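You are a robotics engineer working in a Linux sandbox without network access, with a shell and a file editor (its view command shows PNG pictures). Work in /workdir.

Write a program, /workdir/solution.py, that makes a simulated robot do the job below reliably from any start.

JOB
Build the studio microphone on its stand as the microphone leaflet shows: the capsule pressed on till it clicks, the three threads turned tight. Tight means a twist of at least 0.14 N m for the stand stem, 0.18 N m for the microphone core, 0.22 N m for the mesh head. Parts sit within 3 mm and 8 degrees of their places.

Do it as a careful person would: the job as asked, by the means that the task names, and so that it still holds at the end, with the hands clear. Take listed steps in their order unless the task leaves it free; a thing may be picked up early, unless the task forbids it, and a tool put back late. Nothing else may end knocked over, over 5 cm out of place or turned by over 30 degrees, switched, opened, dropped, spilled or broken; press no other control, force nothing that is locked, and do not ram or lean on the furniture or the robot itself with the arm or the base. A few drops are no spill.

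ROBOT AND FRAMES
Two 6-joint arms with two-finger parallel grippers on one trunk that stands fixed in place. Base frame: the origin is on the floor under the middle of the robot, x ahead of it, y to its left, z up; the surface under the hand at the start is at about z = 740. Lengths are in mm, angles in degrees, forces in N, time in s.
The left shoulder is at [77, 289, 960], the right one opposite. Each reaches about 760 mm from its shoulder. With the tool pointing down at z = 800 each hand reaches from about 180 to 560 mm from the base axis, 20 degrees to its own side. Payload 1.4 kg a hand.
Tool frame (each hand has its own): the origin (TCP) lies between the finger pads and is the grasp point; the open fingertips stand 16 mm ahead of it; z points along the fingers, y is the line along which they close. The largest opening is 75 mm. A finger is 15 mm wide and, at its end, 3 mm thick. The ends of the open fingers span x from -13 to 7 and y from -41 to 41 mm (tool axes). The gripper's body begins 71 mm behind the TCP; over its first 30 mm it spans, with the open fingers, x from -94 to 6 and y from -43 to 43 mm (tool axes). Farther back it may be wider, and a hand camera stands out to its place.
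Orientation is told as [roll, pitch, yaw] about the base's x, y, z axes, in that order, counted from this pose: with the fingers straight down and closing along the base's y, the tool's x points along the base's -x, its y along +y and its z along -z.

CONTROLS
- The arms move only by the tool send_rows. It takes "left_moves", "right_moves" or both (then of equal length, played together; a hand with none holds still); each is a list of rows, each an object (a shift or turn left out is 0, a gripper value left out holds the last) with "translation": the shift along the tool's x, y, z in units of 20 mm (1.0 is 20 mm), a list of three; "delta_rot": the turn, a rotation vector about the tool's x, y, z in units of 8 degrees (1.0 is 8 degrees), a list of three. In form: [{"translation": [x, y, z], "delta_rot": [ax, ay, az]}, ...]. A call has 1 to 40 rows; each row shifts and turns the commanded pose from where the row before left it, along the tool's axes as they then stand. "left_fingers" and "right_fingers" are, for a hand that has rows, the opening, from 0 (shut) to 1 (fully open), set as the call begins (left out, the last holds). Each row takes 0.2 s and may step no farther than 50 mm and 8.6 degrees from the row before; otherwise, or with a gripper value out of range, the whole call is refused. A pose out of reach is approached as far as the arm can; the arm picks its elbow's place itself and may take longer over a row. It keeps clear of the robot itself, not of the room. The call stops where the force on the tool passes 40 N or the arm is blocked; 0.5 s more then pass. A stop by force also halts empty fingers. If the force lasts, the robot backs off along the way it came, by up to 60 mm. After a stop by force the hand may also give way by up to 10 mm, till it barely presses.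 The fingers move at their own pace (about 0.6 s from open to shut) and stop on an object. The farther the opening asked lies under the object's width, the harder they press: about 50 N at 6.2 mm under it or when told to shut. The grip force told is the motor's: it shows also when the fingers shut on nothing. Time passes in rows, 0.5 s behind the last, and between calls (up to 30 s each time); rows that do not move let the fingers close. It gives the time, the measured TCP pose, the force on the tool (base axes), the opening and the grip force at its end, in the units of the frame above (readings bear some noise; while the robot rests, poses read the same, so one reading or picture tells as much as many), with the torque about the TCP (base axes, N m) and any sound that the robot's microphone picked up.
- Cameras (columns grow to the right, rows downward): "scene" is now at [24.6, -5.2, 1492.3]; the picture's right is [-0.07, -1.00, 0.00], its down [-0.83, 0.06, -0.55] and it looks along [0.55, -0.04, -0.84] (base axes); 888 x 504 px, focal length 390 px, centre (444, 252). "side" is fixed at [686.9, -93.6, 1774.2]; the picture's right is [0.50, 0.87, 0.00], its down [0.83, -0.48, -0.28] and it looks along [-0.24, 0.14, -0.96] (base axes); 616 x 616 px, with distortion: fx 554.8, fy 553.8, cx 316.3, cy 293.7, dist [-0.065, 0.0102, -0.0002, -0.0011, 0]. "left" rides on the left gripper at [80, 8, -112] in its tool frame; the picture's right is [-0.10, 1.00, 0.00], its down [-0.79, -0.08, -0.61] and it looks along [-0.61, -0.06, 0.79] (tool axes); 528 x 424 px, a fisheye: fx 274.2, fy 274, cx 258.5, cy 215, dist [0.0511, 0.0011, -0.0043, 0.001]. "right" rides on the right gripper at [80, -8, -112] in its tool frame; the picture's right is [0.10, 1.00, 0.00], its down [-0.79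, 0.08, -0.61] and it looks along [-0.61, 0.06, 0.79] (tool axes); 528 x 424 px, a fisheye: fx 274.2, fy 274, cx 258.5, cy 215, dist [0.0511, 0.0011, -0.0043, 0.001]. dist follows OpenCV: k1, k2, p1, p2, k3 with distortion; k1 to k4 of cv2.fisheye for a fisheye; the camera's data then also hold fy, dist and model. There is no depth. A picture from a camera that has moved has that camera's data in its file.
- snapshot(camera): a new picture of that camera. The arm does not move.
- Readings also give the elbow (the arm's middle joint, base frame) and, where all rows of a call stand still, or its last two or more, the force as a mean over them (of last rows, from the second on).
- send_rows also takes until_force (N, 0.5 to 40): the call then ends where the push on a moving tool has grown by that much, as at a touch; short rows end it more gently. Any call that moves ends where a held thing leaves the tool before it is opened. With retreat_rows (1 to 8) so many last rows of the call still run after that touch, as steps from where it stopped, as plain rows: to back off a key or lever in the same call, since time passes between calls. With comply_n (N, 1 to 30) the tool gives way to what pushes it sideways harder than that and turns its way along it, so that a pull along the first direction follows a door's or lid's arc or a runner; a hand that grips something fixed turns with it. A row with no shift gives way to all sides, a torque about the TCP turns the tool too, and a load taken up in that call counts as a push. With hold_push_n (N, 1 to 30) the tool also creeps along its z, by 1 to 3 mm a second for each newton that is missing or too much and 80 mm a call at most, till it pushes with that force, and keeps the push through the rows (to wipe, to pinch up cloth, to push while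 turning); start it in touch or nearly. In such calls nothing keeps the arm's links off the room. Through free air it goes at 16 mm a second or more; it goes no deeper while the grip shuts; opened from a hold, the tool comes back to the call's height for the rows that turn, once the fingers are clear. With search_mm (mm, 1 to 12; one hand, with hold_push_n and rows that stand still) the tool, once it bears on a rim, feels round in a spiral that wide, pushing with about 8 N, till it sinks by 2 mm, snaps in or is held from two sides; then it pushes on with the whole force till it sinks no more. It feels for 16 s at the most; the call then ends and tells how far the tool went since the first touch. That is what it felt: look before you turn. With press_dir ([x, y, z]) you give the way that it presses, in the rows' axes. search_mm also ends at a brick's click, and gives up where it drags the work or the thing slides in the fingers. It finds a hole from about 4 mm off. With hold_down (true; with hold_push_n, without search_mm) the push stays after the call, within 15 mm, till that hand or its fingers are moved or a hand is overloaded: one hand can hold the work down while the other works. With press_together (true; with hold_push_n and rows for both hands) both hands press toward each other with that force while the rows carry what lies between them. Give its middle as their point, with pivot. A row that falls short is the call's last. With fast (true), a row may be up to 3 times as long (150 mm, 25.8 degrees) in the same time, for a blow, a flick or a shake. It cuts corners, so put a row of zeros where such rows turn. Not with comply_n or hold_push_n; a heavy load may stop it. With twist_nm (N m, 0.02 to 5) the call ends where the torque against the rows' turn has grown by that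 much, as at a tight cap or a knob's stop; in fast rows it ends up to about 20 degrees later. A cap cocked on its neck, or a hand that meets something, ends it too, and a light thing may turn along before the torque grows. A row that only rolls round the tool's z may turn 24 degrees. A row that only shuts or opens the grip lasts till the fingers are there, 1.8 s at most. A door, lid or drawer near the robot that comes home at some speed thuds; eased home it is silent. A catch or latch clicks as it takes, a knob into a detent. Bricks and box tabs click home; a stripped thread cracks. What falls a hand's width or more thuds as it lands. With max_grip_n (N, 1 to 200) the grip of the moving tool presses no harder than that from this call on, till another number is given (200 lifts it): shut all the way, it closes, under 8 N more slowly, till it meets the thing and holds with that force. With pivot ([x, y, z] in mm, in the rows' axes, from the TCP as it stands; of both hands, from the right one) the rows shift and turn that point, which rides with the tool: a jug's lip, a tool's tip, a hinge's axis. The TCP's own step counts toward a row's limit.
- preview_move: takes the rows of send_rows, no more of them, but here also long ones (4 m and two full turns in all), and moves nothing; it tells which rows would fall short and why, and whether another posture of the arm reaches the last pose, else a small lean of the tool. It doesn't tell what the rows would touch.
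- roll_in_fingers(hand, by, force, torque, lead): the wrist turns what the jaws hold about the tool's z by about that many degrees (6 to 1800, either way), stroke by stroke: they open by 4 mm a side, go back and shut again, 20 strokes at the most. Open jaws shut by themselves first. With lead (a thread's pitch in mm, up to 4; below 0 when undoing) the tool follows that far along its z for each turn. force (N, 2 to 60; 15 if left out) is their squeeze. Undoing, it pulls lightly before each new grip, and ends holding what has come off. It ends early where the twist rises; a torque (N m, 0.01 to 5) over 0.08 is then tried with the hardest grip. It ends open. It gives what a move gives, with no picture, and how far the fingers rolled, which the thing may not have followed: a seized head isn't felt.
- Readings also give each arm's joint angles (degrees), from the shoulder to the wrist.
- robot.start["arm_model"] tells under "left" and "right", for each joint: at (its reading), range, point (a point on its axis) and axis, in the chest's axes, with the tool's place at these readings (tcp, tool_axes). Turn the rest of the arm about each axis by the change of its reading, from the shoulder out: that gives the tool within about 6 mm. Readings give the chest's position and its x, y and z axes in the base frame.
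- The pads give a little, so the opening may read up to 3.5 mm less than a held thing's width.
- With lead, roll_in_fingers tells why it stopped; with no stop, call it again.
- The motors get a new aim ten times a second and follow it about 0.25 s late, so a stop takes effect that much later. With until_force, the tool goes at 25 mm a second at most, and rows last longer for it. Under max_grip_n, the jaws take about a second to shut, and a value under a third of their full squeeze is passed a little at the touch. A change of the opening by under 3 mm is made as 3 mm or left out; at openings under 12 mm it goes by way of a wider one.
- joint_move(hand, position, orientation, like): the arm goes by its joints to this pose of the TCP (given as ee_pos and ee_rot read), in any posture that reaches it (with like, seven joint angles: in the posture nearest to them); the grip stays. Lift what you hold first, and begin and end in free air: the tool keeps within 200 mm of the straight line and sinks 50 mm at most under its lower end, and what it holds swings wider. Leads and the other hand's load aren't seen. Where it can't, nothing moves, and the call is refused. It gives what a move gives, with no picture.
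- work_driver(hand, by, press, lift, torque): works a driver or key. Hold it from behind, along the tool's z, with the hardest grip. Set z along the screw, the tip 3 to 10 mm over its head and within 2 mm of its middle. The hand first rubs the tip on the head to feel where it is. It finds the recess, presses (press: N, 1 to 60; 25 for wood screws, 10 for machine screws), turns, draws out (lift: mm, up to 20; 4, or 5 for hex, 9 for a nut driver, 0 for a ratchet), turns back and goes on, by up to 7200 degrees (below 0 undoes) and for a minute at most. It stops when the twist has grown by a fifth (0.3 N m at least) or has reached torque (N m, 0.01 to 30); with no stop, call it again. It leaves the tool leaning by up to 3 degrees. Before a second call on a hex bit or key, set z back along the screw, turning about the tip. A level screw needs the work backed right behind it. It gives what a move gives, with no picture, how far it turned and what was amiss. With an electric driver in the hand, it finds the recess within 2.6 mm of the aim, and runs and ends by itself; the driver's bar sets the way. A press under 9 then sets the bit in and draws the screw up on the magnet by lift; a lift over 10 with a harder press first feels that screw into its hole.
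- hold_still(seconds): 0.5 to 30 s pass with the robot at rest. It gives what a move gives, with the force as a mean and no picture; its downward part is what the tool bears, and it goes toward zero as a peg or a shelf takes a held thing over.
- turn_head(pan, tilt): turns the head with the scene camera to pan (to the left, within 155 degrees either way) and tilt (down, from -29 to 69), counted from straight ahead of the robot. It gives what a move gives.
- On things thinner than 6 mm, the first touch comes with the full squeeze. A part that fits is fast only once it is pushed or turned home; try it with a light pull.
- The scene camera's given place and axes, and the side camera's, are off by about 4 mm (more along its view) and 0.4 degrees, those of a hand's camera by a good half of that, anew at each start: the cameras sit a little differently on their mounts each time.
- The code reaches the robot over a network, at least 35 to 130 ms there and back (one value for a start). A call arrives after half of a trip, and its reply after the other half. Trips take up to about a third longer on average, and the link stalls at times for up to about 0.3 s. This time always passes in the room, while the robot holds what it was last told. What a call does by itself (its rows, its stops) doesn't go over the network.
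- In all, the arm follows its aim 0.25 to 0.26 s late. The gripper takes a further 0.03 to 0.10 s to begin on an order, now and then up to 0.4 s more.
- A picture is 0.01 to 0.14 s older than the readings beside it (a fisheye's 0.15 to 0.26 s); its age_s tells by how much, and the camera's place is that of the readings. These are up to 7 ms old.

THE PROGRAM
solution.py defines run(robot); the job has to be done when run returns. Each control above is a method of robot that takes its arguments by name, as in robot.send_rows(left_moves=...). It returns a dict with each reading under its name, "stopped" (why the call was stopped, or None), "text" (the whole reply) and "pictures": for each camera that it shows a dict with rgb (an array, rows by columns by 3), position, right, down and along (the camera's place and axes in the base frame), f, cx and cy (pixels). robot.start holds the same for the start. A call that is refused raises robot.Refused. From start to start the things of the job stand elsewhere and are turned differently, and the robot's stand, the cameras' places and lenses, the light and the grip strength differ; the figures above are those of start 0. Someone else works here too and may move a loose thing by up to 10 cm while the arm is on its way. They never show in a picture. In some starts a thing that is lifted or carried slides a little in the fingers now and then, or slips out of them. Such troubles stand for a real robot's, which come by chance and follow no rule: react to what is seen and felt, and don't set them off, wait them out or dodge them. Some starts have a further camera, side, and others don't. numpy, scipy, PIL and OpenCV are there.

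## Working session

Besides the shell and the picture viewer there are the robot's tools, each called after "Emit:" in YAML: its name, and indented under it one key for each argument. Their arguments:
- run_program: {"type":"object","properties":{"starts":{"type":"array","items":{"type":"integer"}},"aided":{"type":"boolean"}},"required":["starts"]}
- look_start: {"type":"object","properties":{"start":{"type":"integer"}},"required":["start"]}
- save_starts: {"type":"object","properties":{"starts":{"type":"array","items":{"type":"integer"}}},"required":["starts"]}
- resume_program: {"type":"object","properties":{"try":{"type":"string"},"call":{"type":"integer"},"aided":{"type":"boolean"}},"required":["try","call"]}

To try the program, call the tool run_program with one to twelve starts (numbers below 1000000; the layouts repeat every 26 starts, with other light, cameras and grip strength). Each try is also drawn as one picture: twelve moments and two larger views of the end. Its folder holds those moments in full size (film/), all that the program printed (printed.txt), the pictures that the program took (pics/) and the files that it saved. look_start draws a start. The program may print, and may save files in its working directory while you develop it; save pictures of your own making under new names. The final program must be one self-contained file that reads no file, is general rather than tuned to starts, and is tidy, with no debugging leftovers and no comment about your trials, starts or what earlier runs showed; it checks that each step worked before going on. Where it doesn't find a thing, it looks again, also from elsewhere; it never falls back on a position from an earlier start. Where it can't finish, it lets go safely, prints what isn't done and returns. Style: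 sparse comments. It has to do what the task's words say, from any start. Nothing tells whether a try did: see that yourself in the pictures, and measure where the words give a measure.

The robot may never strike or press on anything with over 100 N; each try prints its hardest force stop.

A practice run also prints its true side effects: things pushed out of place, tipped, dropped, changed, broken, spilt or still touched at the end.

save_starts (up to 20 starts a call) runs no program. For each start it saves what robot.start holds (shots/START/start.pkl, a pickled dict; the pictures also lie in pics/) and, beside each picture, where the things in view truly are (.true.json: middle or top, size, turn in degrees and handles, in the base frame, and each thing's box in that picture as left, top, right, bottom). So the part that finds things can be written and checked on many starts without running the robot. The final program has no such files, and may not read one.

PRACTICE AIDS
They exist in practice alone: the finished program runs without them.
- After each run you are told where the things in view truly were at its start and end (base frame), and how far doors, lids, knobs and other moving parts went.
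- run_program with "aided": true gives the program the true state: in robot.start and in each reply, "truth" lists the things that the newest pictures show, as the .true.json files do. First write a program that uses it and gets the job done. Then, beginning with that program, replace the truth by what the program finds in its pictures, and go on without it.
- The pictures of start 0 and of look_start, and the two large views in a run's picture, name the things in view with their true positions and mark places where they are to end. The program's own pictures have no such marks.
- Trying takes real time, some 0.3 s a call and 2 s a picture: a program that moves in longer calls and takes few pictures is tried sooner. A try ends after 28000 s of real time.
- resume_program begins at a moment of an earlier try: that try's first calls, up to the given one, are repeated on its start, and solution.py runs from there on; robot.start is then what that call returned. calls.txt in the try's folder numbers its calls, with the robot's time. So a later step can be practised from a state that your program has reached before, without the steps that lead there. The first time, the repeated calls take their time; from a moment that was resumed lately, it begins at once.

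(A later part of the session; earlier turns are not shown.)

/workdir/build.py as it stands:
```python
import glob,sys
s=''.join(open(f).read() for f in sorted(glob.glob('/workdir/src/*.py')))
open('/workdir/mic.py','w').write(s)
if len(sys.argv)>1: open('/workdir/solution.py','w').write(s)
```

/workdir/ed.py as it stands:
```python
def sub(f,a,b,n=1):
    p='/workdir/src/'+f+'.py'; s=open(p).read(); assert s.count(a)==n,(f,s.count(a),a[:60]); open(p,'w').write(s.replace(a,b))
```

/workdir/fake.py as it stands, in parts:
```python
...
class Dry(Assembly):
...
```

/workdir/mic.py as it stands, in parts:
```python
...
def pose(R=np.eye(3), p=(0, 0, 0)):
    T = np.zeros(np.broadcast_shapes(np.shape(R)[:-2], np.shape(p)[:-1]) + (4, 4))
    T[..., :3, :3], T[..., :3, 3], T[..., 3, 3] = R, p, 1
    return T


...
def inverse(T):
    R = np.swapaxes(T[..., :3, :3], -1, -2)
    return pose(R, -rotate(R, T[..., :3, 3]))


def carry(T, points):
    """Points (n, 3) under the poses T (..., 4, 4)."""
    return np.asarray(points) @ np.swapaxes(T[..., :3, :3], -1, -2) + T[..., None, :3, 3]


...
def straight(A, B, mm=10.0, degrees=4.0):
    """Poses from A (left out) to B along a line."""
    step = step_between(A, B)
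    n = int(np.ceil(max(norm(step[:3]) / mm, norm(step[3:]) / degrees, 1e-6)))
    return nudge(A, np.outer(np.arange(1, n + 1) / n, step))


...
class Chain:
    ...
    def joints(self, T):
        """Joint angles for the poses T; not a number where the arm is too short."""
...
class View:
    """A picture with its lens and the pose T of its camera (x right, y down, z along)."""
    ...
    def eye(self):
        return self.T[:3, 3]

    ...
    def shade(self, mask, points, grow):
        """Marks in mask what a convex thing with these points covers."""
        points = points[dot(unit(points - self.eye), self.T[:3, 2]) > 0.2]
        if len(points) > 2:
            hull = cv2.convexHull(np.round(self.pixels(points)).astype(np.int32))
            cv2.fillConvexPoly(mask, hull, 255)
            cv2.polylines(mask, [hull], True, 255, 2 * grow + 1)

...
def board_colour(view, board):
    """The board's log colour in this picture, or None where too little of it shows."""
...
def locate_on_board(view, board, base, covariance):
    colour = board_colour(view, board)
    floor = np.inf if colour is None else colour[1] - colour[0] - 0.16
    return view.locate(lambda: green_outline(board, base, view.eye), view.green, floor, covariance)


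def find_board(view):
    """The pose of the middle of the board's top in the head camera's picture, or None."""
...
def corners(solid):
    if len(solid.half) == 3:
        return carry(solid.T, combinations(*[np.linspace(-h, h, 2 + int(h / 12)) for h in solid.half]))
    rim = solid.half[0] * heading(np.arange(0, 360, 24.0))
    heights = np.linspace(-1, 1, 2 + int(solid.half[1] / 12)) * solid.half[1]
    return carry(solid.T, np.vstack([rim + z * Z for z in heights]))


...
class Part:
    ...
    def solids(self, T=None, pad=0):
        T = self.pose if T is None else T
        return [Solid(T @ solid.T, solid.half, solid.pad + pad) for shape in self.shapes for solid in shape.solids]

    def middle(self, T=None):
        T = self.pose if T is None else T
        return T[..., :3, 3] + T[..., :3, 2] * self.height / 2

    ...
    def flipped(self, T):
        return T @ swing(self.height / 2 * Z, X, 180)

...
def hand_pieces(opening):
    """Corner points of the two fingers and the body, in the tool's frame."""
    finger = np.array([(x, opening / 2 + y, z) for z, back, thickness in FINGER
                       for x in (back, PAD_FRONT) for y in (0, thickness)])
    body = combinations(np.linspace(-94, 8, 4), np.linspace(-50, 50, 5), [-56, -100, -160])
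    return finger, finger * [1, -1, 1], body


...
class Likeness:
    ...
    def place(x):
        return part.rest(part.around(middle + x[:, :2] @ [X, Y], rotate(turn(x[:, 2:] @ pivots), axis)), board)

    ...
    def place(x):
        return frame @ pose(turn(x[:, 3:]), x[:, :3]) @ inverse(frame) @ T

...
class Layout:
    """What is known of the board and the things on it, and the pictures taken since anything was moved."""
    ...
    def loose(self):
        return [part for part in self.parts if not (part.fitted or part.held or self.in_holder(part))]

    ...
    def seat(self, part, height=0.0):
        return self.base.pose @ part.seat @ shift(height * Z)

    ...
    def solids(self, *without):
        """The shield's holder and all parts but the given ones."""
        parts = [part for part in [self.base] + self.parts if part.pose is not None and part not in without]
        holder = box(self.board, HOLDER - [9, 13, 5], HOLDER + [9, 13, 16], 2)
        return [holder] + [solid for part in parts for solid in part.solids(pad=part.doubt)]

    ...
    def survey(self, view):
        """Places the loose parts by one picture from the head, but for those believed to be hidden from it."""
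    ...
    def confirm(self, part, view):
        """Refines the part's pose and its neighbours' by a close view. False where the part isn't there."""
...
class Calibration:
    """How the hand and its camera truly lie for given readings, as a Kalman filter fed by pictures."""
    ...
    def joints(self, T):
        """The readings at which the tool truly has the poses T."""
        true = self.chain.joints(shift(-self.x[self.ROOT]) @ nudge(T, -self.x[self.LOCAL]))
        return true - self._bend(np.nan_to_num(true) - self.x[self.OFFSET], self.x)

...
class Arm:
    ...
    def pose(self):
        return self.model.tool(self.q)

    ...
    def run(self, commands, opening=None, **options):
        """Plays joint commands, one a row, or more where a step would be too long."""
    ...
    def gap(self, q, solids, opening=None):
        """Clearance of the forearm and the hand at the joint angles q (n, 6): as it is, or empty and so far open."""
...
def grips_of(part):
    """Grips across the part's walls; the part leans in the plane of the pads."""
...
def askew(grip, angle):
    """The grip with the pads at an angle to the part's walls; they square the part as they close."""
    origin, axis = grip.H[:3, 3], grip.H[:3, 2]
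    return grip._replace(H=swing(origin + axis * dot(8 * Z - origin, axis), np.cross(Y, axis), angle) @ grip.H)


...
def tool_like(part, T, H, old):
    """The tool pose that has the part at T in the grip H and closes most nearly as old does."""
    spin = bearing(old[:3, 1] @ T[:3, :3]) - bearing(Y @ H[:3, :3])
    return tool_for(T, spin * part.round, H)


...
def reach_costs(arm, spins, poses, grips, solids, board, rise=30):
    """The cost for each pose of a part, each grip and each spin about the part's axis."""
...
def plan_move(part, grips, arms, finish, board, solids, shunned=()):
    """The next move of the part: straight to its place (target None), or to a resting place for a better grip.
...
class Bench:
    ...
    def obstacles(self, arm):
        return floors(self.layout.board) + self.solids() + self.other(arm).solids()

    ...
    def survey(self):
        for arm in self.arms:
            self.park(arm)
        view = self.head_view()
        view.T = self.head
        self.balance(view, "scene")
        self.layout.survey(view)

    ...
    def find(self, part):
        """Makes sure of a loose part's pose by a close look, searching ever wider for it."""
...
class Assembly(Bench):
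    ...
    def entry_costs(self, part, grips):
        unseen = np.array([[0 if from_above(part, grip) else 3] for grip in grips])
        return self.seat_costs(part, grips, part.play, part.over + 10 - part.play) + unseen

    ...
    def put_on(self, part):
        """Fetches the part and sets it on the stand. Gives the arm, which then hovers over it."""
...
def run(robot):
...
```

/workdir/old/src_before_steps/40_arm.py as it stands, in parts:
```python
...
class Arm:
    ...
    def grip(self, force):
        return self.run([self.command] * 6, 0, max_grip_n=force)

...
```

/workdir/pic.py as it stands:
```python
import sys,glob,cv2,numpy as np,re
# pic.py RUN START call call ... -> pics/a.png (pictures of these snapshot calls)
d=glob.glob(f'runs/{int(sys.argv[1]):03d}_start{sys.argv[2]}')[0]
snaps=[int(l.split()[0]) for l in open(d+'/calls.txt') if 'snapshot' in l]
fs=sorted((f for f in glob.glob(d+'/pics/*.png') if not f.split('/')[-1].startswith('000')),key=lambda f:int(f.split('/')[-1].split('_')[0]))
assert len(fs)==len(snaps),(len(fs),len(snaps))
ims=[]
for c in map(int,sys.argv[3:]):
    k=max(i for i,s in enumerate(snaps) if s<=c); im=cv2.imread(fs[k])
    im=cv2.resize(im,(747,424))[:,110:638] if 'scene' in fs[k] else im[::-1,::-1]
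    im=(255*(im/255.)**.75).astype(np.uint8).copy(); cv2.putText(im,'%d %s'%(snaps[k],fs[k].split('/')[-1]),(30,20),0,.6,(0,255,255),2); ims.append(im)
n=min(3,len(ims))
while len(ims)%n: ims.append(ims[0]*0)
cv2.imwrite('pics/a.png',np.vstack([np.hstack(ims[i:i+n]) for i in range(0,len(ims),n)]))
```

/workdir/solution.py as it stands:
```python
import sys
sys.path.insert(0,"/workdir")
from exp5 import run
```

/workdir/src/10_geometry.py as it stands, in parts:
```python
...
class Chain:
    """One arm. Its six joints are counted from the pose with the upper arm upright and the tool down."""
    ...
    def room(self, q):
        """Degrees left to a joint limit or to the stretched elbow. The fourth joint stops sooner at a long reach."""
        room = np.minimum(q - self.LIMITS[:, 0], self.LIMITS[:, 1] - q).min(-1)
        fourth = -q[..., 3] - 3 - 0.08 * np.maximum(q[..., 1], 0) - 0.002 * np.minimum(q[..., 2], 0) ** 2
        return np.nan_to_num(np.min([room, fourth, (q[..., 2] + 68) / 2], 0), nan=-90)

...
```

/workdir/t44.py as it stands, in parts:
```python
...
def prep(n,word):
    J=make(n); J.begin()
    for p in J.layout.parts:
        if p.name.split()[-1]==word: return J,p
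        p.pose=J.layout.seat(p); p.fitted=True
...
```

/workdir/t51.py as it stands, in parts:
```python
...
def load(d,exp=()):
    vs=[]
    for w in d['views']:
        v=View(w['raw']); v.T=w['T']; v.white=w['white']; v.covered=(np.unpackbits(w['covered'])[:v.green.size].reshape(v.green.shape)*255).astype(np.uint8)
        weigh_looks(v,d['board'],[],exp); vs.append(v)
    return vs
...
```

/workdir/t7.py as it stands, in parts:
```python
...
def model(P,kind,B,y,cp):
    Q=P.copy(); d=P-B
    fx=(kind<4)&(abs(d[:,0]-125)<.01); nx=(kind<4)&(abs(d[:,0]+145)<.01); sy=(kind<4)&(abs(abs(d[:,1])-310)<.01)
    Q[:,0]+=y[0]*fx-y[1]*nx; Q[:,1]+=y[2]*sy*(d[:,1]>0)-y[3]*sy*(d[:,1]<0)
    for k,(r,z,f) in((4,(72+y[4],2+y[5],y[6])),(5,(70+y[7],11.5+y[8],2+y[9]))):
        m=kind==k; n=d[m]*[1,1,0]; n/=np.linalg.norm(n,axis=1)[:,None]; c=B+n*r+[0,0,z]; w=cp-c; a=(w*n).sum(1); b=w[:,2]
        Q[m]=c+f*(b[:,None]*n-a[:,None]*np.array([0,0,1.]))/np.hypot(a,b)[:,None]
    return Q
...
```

```bash
cd /workdir; cat > t62.py <<'E'
"""Replays perception on the pictures of a run."""
from dev import *
import mic,glob,json,cv2
np.set_printoptions(precision=2,suppress=True,linewidth=200)
def pic(run,start,call):
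    d='runs/%03d_start%d'%(run,start)
    snaps=[int(l.split()[0]) for l in open(d+'/calls.txt') if 'snapshot' in l]
    fs=sorted((f for f in glob.glob(d+'/pics/*.png') if not f.split('/')[-1].startswith('000')),key=lambda f:int(f.split('/')[-1].split('_')[0]))
    if call is None: k=[i for i,f in enumerate(fs) if 'scene' in f][0]
    else: k=max(i for i,s in enumerate(snaps) if s<=call)
    p=json.load(open(fs[k][:-4]+'.json')); p['rgb']=cv2.imread(fs[k])[...,::-1].copy(); return View(p)
def show(L): print('   ',*['%s:%s'%(p.name.split()[-1],None if p.pose is None else (p.middle().round().astype(int).tolist(),round(p.pose[2,2],1))) for p in L.loose()])
def begin(run,start):
    v=pic(run,start,None); b=find_board(v); L=Layout(b); L.head=v.T; v.white=board_colour(v,b); L.survey(v); show(L); return L
def head(L,run,start,call,nfit):
    for p in L.parts[:nfit]: p.pose=L.seat(p); p.fitted=True; p.doubt=0
    v=pic(run,start,call); v.T=L.head; v.white=board_colour(v,L.board); L.survey(v); show(L)
def close(L,run,start,call,part,opening=70):
    v=pic(run,start,call); c=Calibration(None,'left' if v.eye[1]>L.board[1,3]-1e9 else 'left')
    d='runs/%03d_start%d'%(run,start); side=[l for l in open(d+'/log.txt')] and None
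    T=v.T@inverse(c.nominal_mount)
    for piece in hand_pieces(opening): v.shade(v.covered,carry(T,piece),8)
    hands=v.covered.copy()
    for s in L.solids(L.base)+L.base.solids()[1:]: v.shade(v.covered,corners(s),6)
    for k in range(2): r=locate_on_board(v,L.board,L.base.pose[:3,3],np.diag([12,12,12,2.5,2.5,2.5,1,1])**2)
    v.covered=hands; v.white=board_colour(v,L.board); t=time.process_time()
    print('  matched',r[2].sum(),'confirm',part.name,L.confirm(part,v),'cpu %.1f'%(time.process_time()-t)); show(L)
if __name__=='__main__':
    L=begin(54,48); head(L,54,48,333,3); close(L,54,48,335,L.parts[3])
    L=begin(54,46); L.parts[3].pose=None; head(L,54,46,371,3); close(L,54,46,398,L.parts[3])
    L=begin(54,45); head(L,54,45,468,3); close(L,54,45,470,L.parts[3])
    s,h=L.parts[3],L.parts[6]; sp,hp=s.pose,h.pose
    h.pose,h.doubt=sp.copy(),4; close(L,54,45,470,s)
    s.pose,h.pose=hp.copy(),sp.copy(); close(L,54,45,499,s)
E
OMP_NUM_THREADS=1 timeout 550 python3 t62.py; cat fake_new.txt | tail -n +7
```

```text
    stem:None damper:([406, 243, 756], np.float64(0.7)) core:([501, 263, 766], np.float64(-0.3)) sleeve:([405, 81, 776], np.float64(1.0)) ring:([376, -337, 756], np.float64(-1.0)) capsule:([475, -191, 762], np.float64(1.0)) head:([635, -100, 762], np.float64(1.0))
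    sleeve:([405, 81, 776], np.float64(1.0)) ring:([376, -337, 756], np.float64(1.0)) capsule:([475, -191, 762], np.float64(1.0)) head:([635, -100, 762], np.float64(1.0))
  matched 58 confirm sleeve False cpu 1.2
    sleeve:([405, 81, 776], np.float64(1.0)) ring:([376, -337, 756], np.float64(1.0)) capsule:([475, -191, 762], np.float64(1.0)) head:([635, -100, 762], np.float64(1.0))
    stem:None damper:([486, 45, 757], np.float64(1.0)) core:None sleeve:([407, 56, 777], np.float64(1.0)) ring:([385, -392, 757], np.float64(-1.0)) capsule:([481, -299, 762], np.float64(1.0)) head:([672, -237, 769], np.float64(0.9))
    sleeve:([465, 26, 776], np.float64(1.0)) ring:([385, -392, 757], np.float64(-1.0)) capsule:([481, -299, 762], np.float64(1.0)) head:([673, -238, 768], np.float64(1.0))
  matched 99 confirm sleeve True cpu 1.2
    sleeve:([463, 25, 776], np.float64(1.0)) ring:([385, -392, 757], np.float64(-1.0)) capsule:([481, -299, 762], np.float64(1.0)) head:([673, -238, 768], np.float64(1.0))
    stem:None damper:([480, 225, 757], np.float64(-1.0)) core:([535, 128, 772], np.float64(-0.0)) sleeve:([673, 168, 779], np.float64(-1.0)) ring:([443, -254, 759], np.float64(-1.0)) capsule:([565, -231, 762], np.float64(1.0)) head:([694, -48, 776], np.float64(1.0))
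    sleeve:([673, 168, 779], np.float64(1.0)) ring:([443, -254, 759], np.float64(-1.0)) capsule:([565, -231, 762], np.float64(1.0)) head:([694, -48, 776], np.float64(1.0))
  matched 150 confirm sleeve True cpu 2.8
    sleeve:([674, 169, 777], np.float64(1.0)) ring:([443, -254, 759], np.float64(-1.0)) capsule:([565, -231, 762], np.float64(1.0)) head:([694, -48, 776], np.float64(1.0))
  matched 160 confirm sleeve True cpu 2.8
    sleeve:([673, 169, 778], np.float64(1.0)) ring:([443, -254, 759], np.float64(-1.0)) capsule:([565, -231, 762], np.float64(1.0)) head:None
  matched 68 confirm sleeve False cpu 4.8
    sleeve:([694, -48, 778], np.float64(1.0)) ring:([443, -254, 759], np.float64(-1.0)) capsule:([565, -231, 762], np.float64(1.0)) head:([692, -49, 775], np.float64(1.0))
```

```bash
cd /workdir; grep -m1 survey runs/054_start46/log.txt; grep -m1 survey runs/054_start45/log.txt; sleep 500; cat fake_new.txt | tail -n +7
```

```text
   5    4   23 survey stem:None core:err [4.3 1.5 6.9] 83deg
   5    3   19 survey stem:None
== 6 base [430.  30.] t1116 | stem: l-75/24>L r60/24W11 S222 (15s) | damper: l20/34 [the rubber damper can't be lined up in this grip @line_up<put_on<fit] l5/34 (11s) | core: l-65/35>L r60/35 S222 (17s) | sleeve: l25/44 (6s) | ring: r50/46 (5s) | capsule: l45/25 (10s) | head: l40/45 S158 (9s) | shield: r70/14 (8s)
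== 7 base [430. -20.] t1001 | stem: l50/24 S222 (6s) | damper: l25/34 (5s) | core: l60/35 S212 (9s) | sleeve: l25/44 (7s) | ring: [no grip on the trim ring leads to its place @plan_move<fetch<put_on<fit] [no grip on the trim ring leads to its place @plan_move<fetch<put_on<fit] [no grip on the trim ring leads to its place @plan_move<fetch<put_on<fit] [no grip on the trim ring leads to its place @plan_move<fetch<put_on<fit] [no grip on the trim ring leads to its place @plan_move<fetch<put_on<fit] [no grip on the trim ring leads to its place @plan_move<fetch<put_on<fit] FAILED (20s) | capsule: r25/25 (9s) | head: r45/45 S138 (8s) | shield: r70/14 (8s)
== 8 base [480.  30.] t1100 | stem: l105/24>L l60/24 S222 (13s) | damper: l25/34 (5s) | core: l-65/35>L r60/35 S138 (12s) | sleeve: l55/44 (6s) | ring: r45/46 (4s) | capsule: r50/25 (7s) | head: r35/45W7 S128 (7s) | shield: r70/14 (7s)
== 9 base [530.  80.] t1027 | stem: l60/24 S222 (5s) | damper: l25/34 (4s) | core: l60/35 S142 (6s) | sleeve: l55/44 (7s) | ring: l25/46 (5s) | capsule: l25/25 (8s) | head: l55/45 S122 (6s) | shield: r70/14 (7s)
== 10 base [ 530. -120.] t1121 | stem: l-55/24>U r60/24 S222 (10s) | damper: r25/34 (4s) | core: l60/35W2 S128 (7s) | sleeve: r55/44 (6s) | ring: r25/46 (5s) | capsule: r25/25 (8s) | head: r-30/45>U r35/45 S118 (15s) | shield: r70/14 (7s)
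== 11 base [430. -20.] t999 | stem: l60/24 S222 (7s) | damper: r50/34 (5s) | core: l60/35 S222 (8s) | sleeve: l55/44 (6s) | ring: r45/46 (5s) | capsule: r25/25 (9s) | head: r30/45 S138 (7s) | shield: r70/14 (8s)
== 12 base [480. -20.] t1063 | stem: l105/24>L l60/24 S222 (11s) | damper: r25/34 (5s) | core: l95/35>L l60/35 S142 (10s) | sleeve: l55/44 (5s) | ring: r25/46 (4s) | capsule: r50/25 (8s) | head: r45/45 S122 (6s) | shield: r70/14 (7s)
== 13 base [ 430. -120.] t1039 | stem: l-75/24>L r60/24 S222 (13s) | damper: r60/34 (5s) | core: r-45/35>U r25/35 S222 (18s) | sleeve: r55/44 (7s) | ring: r25/46 (5s) | capsule: r25/25 (9s) | head: r-65/45>L r55/45 S222 (18s) | shield: r70/14 (8s)
== 14 base [ 530. -120.] t1061 | stem: l60/24 S222 (6s) | damper: r50/34 (5s) | core: r-40/35>U r35/35 S148 (12s) | sleeve: r55/44 (6s) | ring: r25/46 (4s) | capsule: r25/25 (8s) | head: r45/45 S128 (7s) | shield: r70/14 (8s)
== 15 base [480.  80.] t1038 | stem: l95/24>L l60/24 S222 (14s) | damper: l25/34 (5s) | core: l60/35 S222 (7s) | sleeve: l-40/44>U l25/44 (14s) | ring: l25/46 (5s) | capsule: l45/25 (8s) | head: r55/45 S142 (8s) | shield: r70/14 (7s)
== 16 base [430. -70.] t1018 | stem: r-90/24>L r60/24 S222 (12s) | damper: l30/34 (5s) | core: r-100/35>L r60/35 S222 (16s) | sleeve: l55/44 (6s) | ring: r25/46 (6s) | capsule: r25/25 (10s) | head: r55/45 S212 (8s) | shield: r70/14 (7s)
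== 17 base [480.  30.] t1069 | stem: l-90/24>L l60/24 S222 (13s) | damper: l25/34 (5s) | core: l115/35>L l60/35 S158 (11s) | sleeve: l25/44 (5s) | ring: r25/46 (4s) | capsule: l35/25 (8s) | head: l55/45 S128 (7s) | shield: r70/14 (7s)
== 18 base [530. -20.] t1128 | stem: l95/24>L l60/24 S122 (8s) | damper: l50/34 (4s) | core: l60/35 S118 (6s) | sleeve: l55/44 (6s) | ring: r50/46 (4s) | capsule: r50/25 (6s) | head: r55/45 S108 (5s) | shield: r70/14 (6s)
== 19 base [580. -70.] t1173 | stem: l-45/24>U r60/24 S118 (8s) | damper: l50/34 (3s) | core: l-40/35>U l60/35 S118 (10s) | sleeve: l55/44 (4s) | ring: r50/46 (3s) | capsule: r50/25 (6s) | head: r60/45 S108 (5s) | shield: r70/14 (7s)
== 20 base [ 530. -120.] t1042 | stem: r60/24 S222 (4s) | damper: r25/34 (4s) | core: r55/35 S122 (6s) | sleeve: r55/44 (5s) | ring: r25/46 (3s) | capsule: r25/25 (6s) | head: r60/45 S112 (6s) | shield: r70/14 (7s)
== 21 base [530. -70.] t1113 | stem: l-40/24>U l45/24 S212 (8s) | damper: r25/34 (4s) | core: l60/35 S128 (6s) | sleeve: l55/44 (4s) | ring: r25/46 (4s) | capsule: r-45/25a28>L r60/25 (13s) | head: r60/45 S112 (7s) | shield: r70/14 (7s)
== 22 base [480. -70.] t1031 | stem: r95/24>L r60/24 S222 (11s) | damper: l45/34 (4s) | core: l60/35 S172 (6s) | sleeve: r55/44 (7s) | ring: r25/46 (4s) | capsule: r25/25 (8s) | head: r40/45 S122 (6s) | shield: r70/14 (7s)
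```

```bash
cd /workdir; tail -3 fake_new.txt; grep -E "plan trim|took trim" runs/045_start7/log.txt; cat t44.py | head -20; cat > t63.py <<'E'
from t44 import *
J,p=prep(7,'ring'); J.survey(); J.find(p)
print(p.middle(),p.pose[:3,2],J.layout.board[:3,3],[(q.name,q.middle()) for q in J.layout.loose()])
G=grips_of(p); fin=J.entry_costs(p,G).min(-1); poses=np.array([p.pose,p.flipped(p.pose)])
old=lambda s,q:np.nan_to_num(np.minimum(np.minimum(q-s.LIMITS[:,0],s.LIMITS[:,1]-q).min(-1),(q[...,2]+68)/2),nan=-90)
for name in 'new','old':
    if name=='old': Chain.room=old
    for ang in (0,-7,7,-14,14,-21,21):
      for k,a in enumerate(J.arms):
        c=reach_costs(a,p.spins,poses,[askew(g,ang) for g in G],J.solids(p)+p.solids(pad=2)*bool(ang),J.layout.board).min((0,2))
        if np.isfinite(c).any(): print(name,ang,a.side,[(G[i].lean,round(c[i],1),round(G[i].cost,1),round(fin[k,i],1)) for i in np.argsort(c)[:6] if np.isfinite(c[i])])
E
OMP_NUM_THREADS=1 timeout 500 python3 t63.py | sed 's/np.float64//g'
```

```text
== 20 base [ 530. -120.] t1042 | stem: r60/24 S222 (4s) | damper: r25/34 (4s) | core: r55/35 S122 (6s) | sleeve: r55/44 (5s) | ring: r25/46 (3s) | capsule: r25/25 (6s) | head: r60/45 S112 (6s) | shield: r70/14 (7s)
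== 21 base [530. -70.] t1113 | stem: l-40/24>U l45/24 S212 (8s) | damper: r25/34 (4s) | core: l60/35 S128 (6s) | sleeve: l55/44 (4s) | ring: r25/46 (4s) | capsule: r-45/25a28>L r60/25 (13s) | head: r60/45 S112 (7s) | shield: r70/14 (7s)
== 22 base [480. -70.] t1031 | stem: r95/24>L r60/24 S222 (11s) | damper: l45/34 (4s) | core: l60/35 S172 (6s) | sleeve: r55/44 (7s) | ring: r25/46 (4s) | capsule: r25/25 (8s) | head: r40/45 S122 (6s) | shield: r70/14 (7s)
 369  795 1229 plan trim ring right lean 10 w 46 [ 3.1  0.  16.7] cost 1.2 spin 285 askew 0 None
 377  819 1254 took trim ring w 44.5 lean 9.9 [ 2.4  0.  15.4] F 16.0
from fake import *
def prep(n,word):
    J=make(n); J.begin()
    for p in J.layout.parts:
        if p.name.split()[-1]==word: return J,p
        p.pose=J.layout.seat(p); p.fitted=True
if __name__=='__main__':
  for n,word in ((23,'capsule'),(21,'capsule'),(3,'head'),(10,'head')):
    J,p=prep(n,word); G=grips_of(p); print(n,word,len(G),p.middle(),p.pose[:3,2])
    for arm in J.arms:
        rows=[]
        for g in G:
            T=tool_for(p.pose,p.spins,g.H); q=arm.model.joints(T); room=np.minimum(arm.chain.room(q),arm.chain.room(arm.model.joints(lifted(T,30))))
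            b=hand_balls(g.width+13); low=clearance(carry(T,b[:,:3]),b[:,3],floors(J.layout.board))
            for k in np.flatnonzero((room>0)&(low>-3)):
                gs=[arm.gap(q[k:k+1],[s],g.width+13)[0] for s in J.solids(p)]
                rows.append((min(min(gs),low[k],room[k]-2),g.lean,p.spins[k],room[k],low[k],min(gs),J.solids(p)[np.argmin(gs)].T[:3,3].round(),q[k].round()))
        rows.sort(key=lambda r:-r[0])
        for r in rows[:5]: print('  ',arm.side,'%.1f lean %.0f spin %.0f room %.1f low %.1f gap %.1f'%r[:6],*r[6:])
[ 538.  -298.   756.5] [0. 0. 1.] [420. -20. 752.] [('trim ring', array([ 538. , -298. ,  756.5])), ('capsule', array([ 533. , -144. ,  761.8])), ('mesh head', array([549. , -35. , 774.5]))]
new 0 right [((5.0), (1.9), (1.9), (inf)), ((5.0), (2.2), (1.4), (inf))]
new -7 right [((20.0), (1.9), (1.2), (0.4)), ((20.0), (2.0), (0.8), (0.4)), ((15.0), (2.9), (1.2), (0.9)), ((15.0), (2.9), (0.8), (0.8))]
old 0 right [((5.0), (1.8), (1.9), (inf)), ((5.0), (2.1), (1.4), (inf)), ((0.0), (2.4), (1.9), (inf)), ((0.0), (2.7), (1.4), (inf))]
old -7 right [((20.0), (1.8), (1.2), (0.4)), ((20.0), (2.0), (0.8), (0.4)), ((15.0), (2.1), (0.8), (0.8)), ((15.0), (2.1), (1.2), (0.9)), ((10.0), (2.6), (1.2), (inf)), ((10.0), (2.7), (0.8), (inf))]
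old 14 right [((20.0), (3.2), (1.2), (0.4)), ((20.0), (3.2), (1.6), (0.3)), ((20.0), (3.2), (0.8), (0.4)), ((20.0), (3.5), (0.8), (0.4))]
```

```bash
cd /workdir; cat > e2.py <<'E'
from ed import sub
sub('50_grasp','''def plan_move(part, grips, arms, finish, board, solids, shunned=()):''','''def plan_move(part, grips, arms, finish, board, solids, shunned, slants=SLANTS[:1]):''')
sub('50_grasp','''    finish gives, for each arm and grip, the cost of putting the part in its place.
    """''','''    finish gives, for each arm and grip, the cost of putting the part in its place. The pads come askew by the given
    slants, and by greater ones where those are awkward.
    """''')
sub('50_grasp','''    for angle in (0, -7, 7, -14, 14, -21, 21, -28, 28) if part.round else (0,):
        if picks and (np.min(picks[0]) < 2 or abs(angle) > 14 and np.min(picks) < 1 + (angle / 14) ** 2):
            break
''','''    for angle in SLANTS if part.round else SLANTS[:1]:
        if angle not in slants and (np.min(picks[0]) < 2 or abs(angle) > 14 and np.min(picks) < 1 + (angle / 14) ** 2):
            break
''')
sub('50_grasp','''    if not np.isfinite(total.min()):
        raise''','''    if not np.isfinite(total.min()):
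        if part.round and len(angles) < len(SLANTS):
            return plan_move(part, grips, arms, finish, board, solids, shunned, SLANTS)
        raise''')
sub('50_grasp','''REGRIP_COST = 1.5
''','''REGRIP_COST = 1.5
SLANTS = (0, -7, 7, -14, 14, -21, 21, -28, 28)
''')
sub('70_steps','''arm.chain.room(way).min() < 0.5 or''','''arm.chain.room(way).min() < -1 or''')
E
python3 e2.py; python3 build.py; tail -3 fake_new.txt; export OMP_NUM_THREADS=1 OPENBLAS_NUM_THREADS=1; timeout 500 python3 fake.py '(6,7,33,32)' damper ring
```

```text
== 22 base [480. -70.] t1031 | stem: r95/24>L r60/24 S222 (11s) | damper: l45/34 (4s) | core: l60/35 S172 (6s) | sleeve: r55/44 (7s) | ring: r25/46 (4s) | capsule: r25/25 (8s) | head: r40/45 S122 (6s) | shield: r70/14 (7s)
== 23 base [480.  30.] t1044 | stem: l75/24>L l60/24 S222 (12s) | damper: l15/34 (5s) | core: l60/44 S148 (8s) | sleeve: l25/44 (4s) | ring: r50/46 (4s) | capsule: [no grip on the capsule leads to its place @plan_move<fetch<put_on<fit] [no grip on the capsule leads to its place @plan_move<fetch<put_on<fit] [no grip on the capsule leads to its place @plan_move<fetch<put_on<fit] [no grip on the capsule leads to its place @plan_move<fetch<put_on<fit] [no grip on the capsule leads to its place @plan_move<fetch<put_on<fit] [no grip on the capsule leads to its place @plan_move<fetch<put_on<fit] FAILED (57s) | head: r45/45 S128 (7s) | shield: r70/14 (7s)
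== 24 base [480. -20.] t1124 | stem: l95/24>L l60/24 S222 (10s) | damper: l25/34 (4s) | core: l55/35 S138 (6s) | sleeve: r55/44 (7s) | ring: r25/46 [the trim ring can't be lined up in this grip @line_up<put_on<fit] r50/46 (9s) | capsule: r35/25 (6s) | head: r40/45 S118 (7s) | shield: r70/14 (6s)
== 6 base [430.  30.] t190 | damper: l20/34 [the rubber damper can't be lined up in this grip @line_up<put_on<fit] l5/34 (10s) | ring: r50/46 (5s)
== 7 base [430. -20.] t141 | damper: l25/34 (5s) | ring: r20/46a7W12 (7s)
== 33 base [430. -20.] t142 | damper: l25/34 (5s) | ring: r20/46a7W12 (7s)
== 32 base [430.  30.] t194 | damper: l20/34 [the rubber damper can't be lined up in this grip @line_up<put_on<fit] l0/34 (10s) | ring: r50/46 (4s)
```

```bash
cd /workdir; tail -1 fake_new.txt; cat > t64.py <<'E'
from t44 import *
import mic
def line_up(self,arm,aim):
    T = tool_like(arm.part, aim, arm.grip.H, arm.pose)
    way = arm.model.joints(straight(arm.pose, T)); O=self.obstacles(arm)
    print(arm.part.name,'room',arm.chain.room(way),'gap',arm.gap(way,O,arm.opening),'q',arm.q,way[-1])
    g=[arm.gap(way,[s],arm.opening).min() for s in O]; print([(round(g[k],1),O[k].T[:3,3].round().tolist()) for k in np.argsort(g)[:3]])
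    raise SystemExit
Dry.line_up=line_up
for n,w in ((6,'damper'),(24,'ring')):
    J,p=prep(n,w)
    try: J.put_on(p)
    except SystemExit: pass
J,p=prep(23,'capsule'); J.survey(); J.find(p)
print(p.middle(),p.pose[:3,2],J.layout.board[:3,3],[(q.name,q.middle()) for q in J.layout.loose()])
G=grips_of(p); fin=J.entry_costs(p,G).min(-1); poses=np.array([p.pose])
old=lambda s,q:np.nan_to_num(np.minimum(np.minimum(q-s.LIMITS[:,0],s.LIMITS[:,1]-q).min(-1),(q[...,2]+68)/2),nan=-90)
for name in 'new','old':
    if name=='old': Chain.room=old
    for ang in SLANTS:
      for k,a in enumerate(J.arms):
        c=reach_costs(a,p.spins,poses,[askew(g,ang) for g in G],J.solids(p)+p.solids(pad=2)*bool(ang),J.layout.board).min((0,2))
        if np.isfinite(c).any(): print(name,ang,a.side,[(G[i].lean,round(c[i],1),round(G[i].cost,1),round(fin[k,i],1)) for i in np.argsort(c)[:6] if np.isfinite(c[i])])
E
OMP_NUM_THREADS=1 timeout 500 python3 t64.py | sed 's/np.float64//g'; grep -E "plan caps|took caps" runs/043_start23/log.txt
```

```text
== 25 base [430.  30.] t1011 | stem: l60/24 S222 (5s) | damper: l5/34 (5s) | core: l55/35 S222 (7s) | sleeve: l-40/44>U r25/44 (19s) | ring: l40/46 (5s) | capsule: r35/25 (8s) | head: r45/45 S172 (8s) | shield: r70/14 (7s)
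rubber damper room [30.4 30.9] gap [ 2.9 -1.1] q [-36.3  33.7  -8.1 -49.1  -1.6   1. ] [-36.5  34.6  -6.3 -51.8  -1.6   1.2]
[((-1.1), [375.0, -16.0, 882.0]), ((1.3), [359.0, -33.0, 914.0]), ((11.3), [430.0, 30.0, 826.0])]
trim ring room [17.  18.1 19.1] gap [ 1.4 -0.9 -4.8] q [ 31.6  41.3 -36.4 -30.3  -0.1  -3.6] [ 31.6  40.6 -29.9 -36.   -0.1  -3.6]
[((-4.8), [439.0, 39.0, 955.0]), ((4.3), [427.0, 60.0, 987.0]), ((4.9), [480.0, -20.0, 876.0])]
[ 592.  -167.   761.8] [0. 0. 1.] [470.  30. 752.] [('capsule', array([ 592. , -167. ,  761.8])), ('mesh head', array([ 596. , -101. ,  774.5]))]
 485 1096 1258 plan capsule right lean 30 w 25 [ 9.3  0.  23.9] cost 0.8 spin 330 None
 493 1127 1281 took capsule w 24.0 lean 30.2 [11.1  0.  25.8] F 31.7
```

```bash
cd /workdir; sed -i "s/for n,word in ((23,'capsule'),(21,'capsule'),(3,'head'),(10,'head')):/for n,word in eval(sys.argv[1]):/" t44.py; OMP_NUM_THREADS=1 timeout 500 python3 t44.py "((23,'capsule'),(49,'capsule'))"; python3 pic.py 043 23 485 488 490
```

```text
23 capsule 807 [ 592.  -167.   761.8] [0. 0. 1.]
   left -11.8 lean 55 spin 310 room 2.1 low 2.3 gap -11.8 [ 541. -210.  915.] [-37.  84. -64. -78. -10.  -7.]
   left -12.6 lean 55 spin 310 room 2.0 low 4.3 gap -12.6 [ 541. -210.  915.] [-37.  84. -64. -78. -10.  -7.]
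   left -13.3 lean 55 spin 315 room 3.4 low -1.7 gap -13.3 [ 541. -210.  915.] [-38.  83. -61. -80.  -5.  -3.]
   left -13.5 lean 55 spin 310 room 2.1 low 0.3 gap -13.5 [480.  30. 759.] [-37.  84. -64. -78. -10.  -7.]
   left -14.3 lean 55 spin 315 room 3.5 low 0.3 gap -14.3 [ 541. -210.  915.] [-38.  83. -61. -80.  -5.  -3.]
   right -1.7 lean -10 spin 130 room 3.1 low 14.0 gap -1.7 [ 541. -210.  915.] [ 21.  71. -50. -23.  -9. 109.]
   right -2.4 lean -30 spin 140 room 1.1 low 14.3 gap -2.4 [ 596. -101.  774.] [ 26.  59. -19. -53. -27. 117.]
   right -2.6 lean -10 spin 135 room 3.8 low 12.0 gap -2.6 [ 596. -101.  774.] [ 21.  68. -44. -27.  -9. 114.]
   right -2.6 lean -25 spin 140 room 0.7 low 12.3 gap -2.6 [ 596. -101.  774.] [ 25.  60. -22. -48. -22. 117.]
   right -2.6 lean -25 spin 140 room 0.7 low 14.3 gap -2.6 [ 596. -101.  774.] [ 25.  60. -23. -48. -22. 117.]
49 capsule 807 [ 592.  -167.   761.8] [0. 0. 1.]
   right -0.1 lean -35 spin 270 room 6.3 low 14.4 gap -0.1 [ 982. -888.  760.] [ -1.  76. -52. -25.  36. -91.]
   right -0.1 lean -35 spin 270 room 6.7 low 12.4 gap -0.1 [ 982. -888.  760.] [ -1.  76. -52. -25.  36. -91.]
   right -0.1 lean -35 spin 270 room 7.0 low 10.4 gap -0.1 [ 982. -888.  760.] [ -1.  77. -52. -26.  36. -91.]
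   right -0.1 lean -35 spin 270 room 7.3 low 8.4 gap -0.1 [ 982. -888.  760.] [ -1.  77. -52. -26.  36. -91.]
   right -0.1 lean -35 spin 270 room 7.6 low 6.4 gap -0.1 [ 982. -888.  760.] [ -1.  77. -52. -26.  36. -91.]
```

View /workdir/pics/a.png

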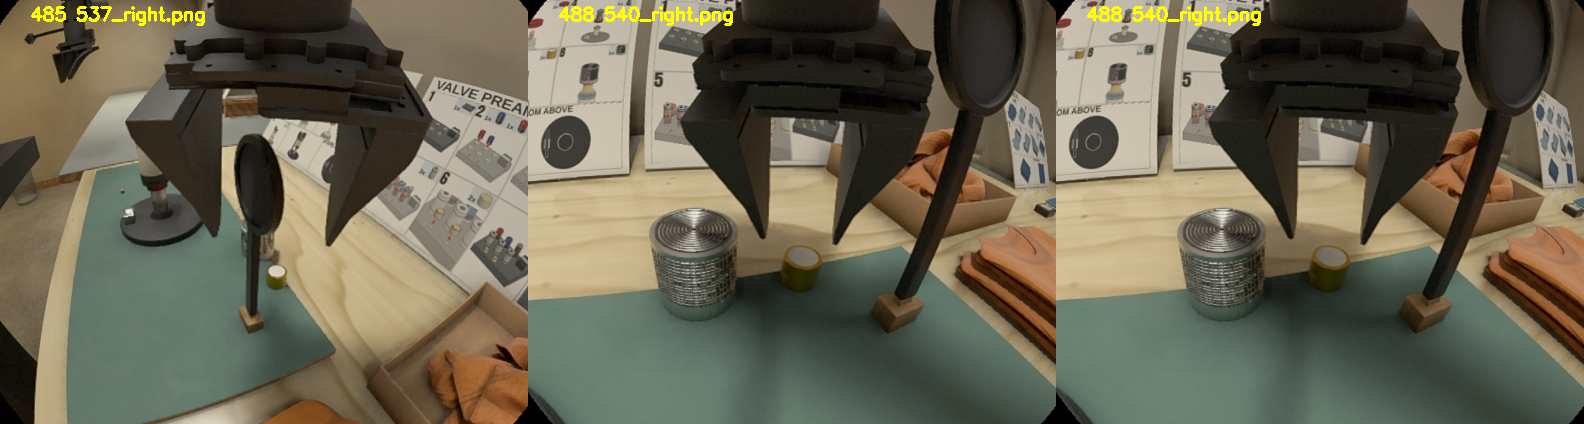

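```bash
cd /workdir; ls src; wc -l src/*.py; cat build.py
```

```text
10_geometry.py
20_camera.py
30_parts.py
35_room.py
37_sight.py
40_arm.py
50_grasp.py
60_bench.py
70_steps.py
   220 src/10_geometry.py
   240 src/20_camera.py
   189 src/30_parts.py
    68 src/35_room.py
   437 src/37_sight.py
   371 src/40_arm.py
   177 src/50_grasp.py
   211 src/60_bench.py
   335 src/70_steps.py
  2248 total
import glob,sys
s=''.join(open(f).read() for f in sorted(glob.glob('/workdir/src/*.py')))
open('/workdir/mic.py','w').write(s)
if len(sys.argv)>1: open('/workdir/solution.py','w').write(s)
```

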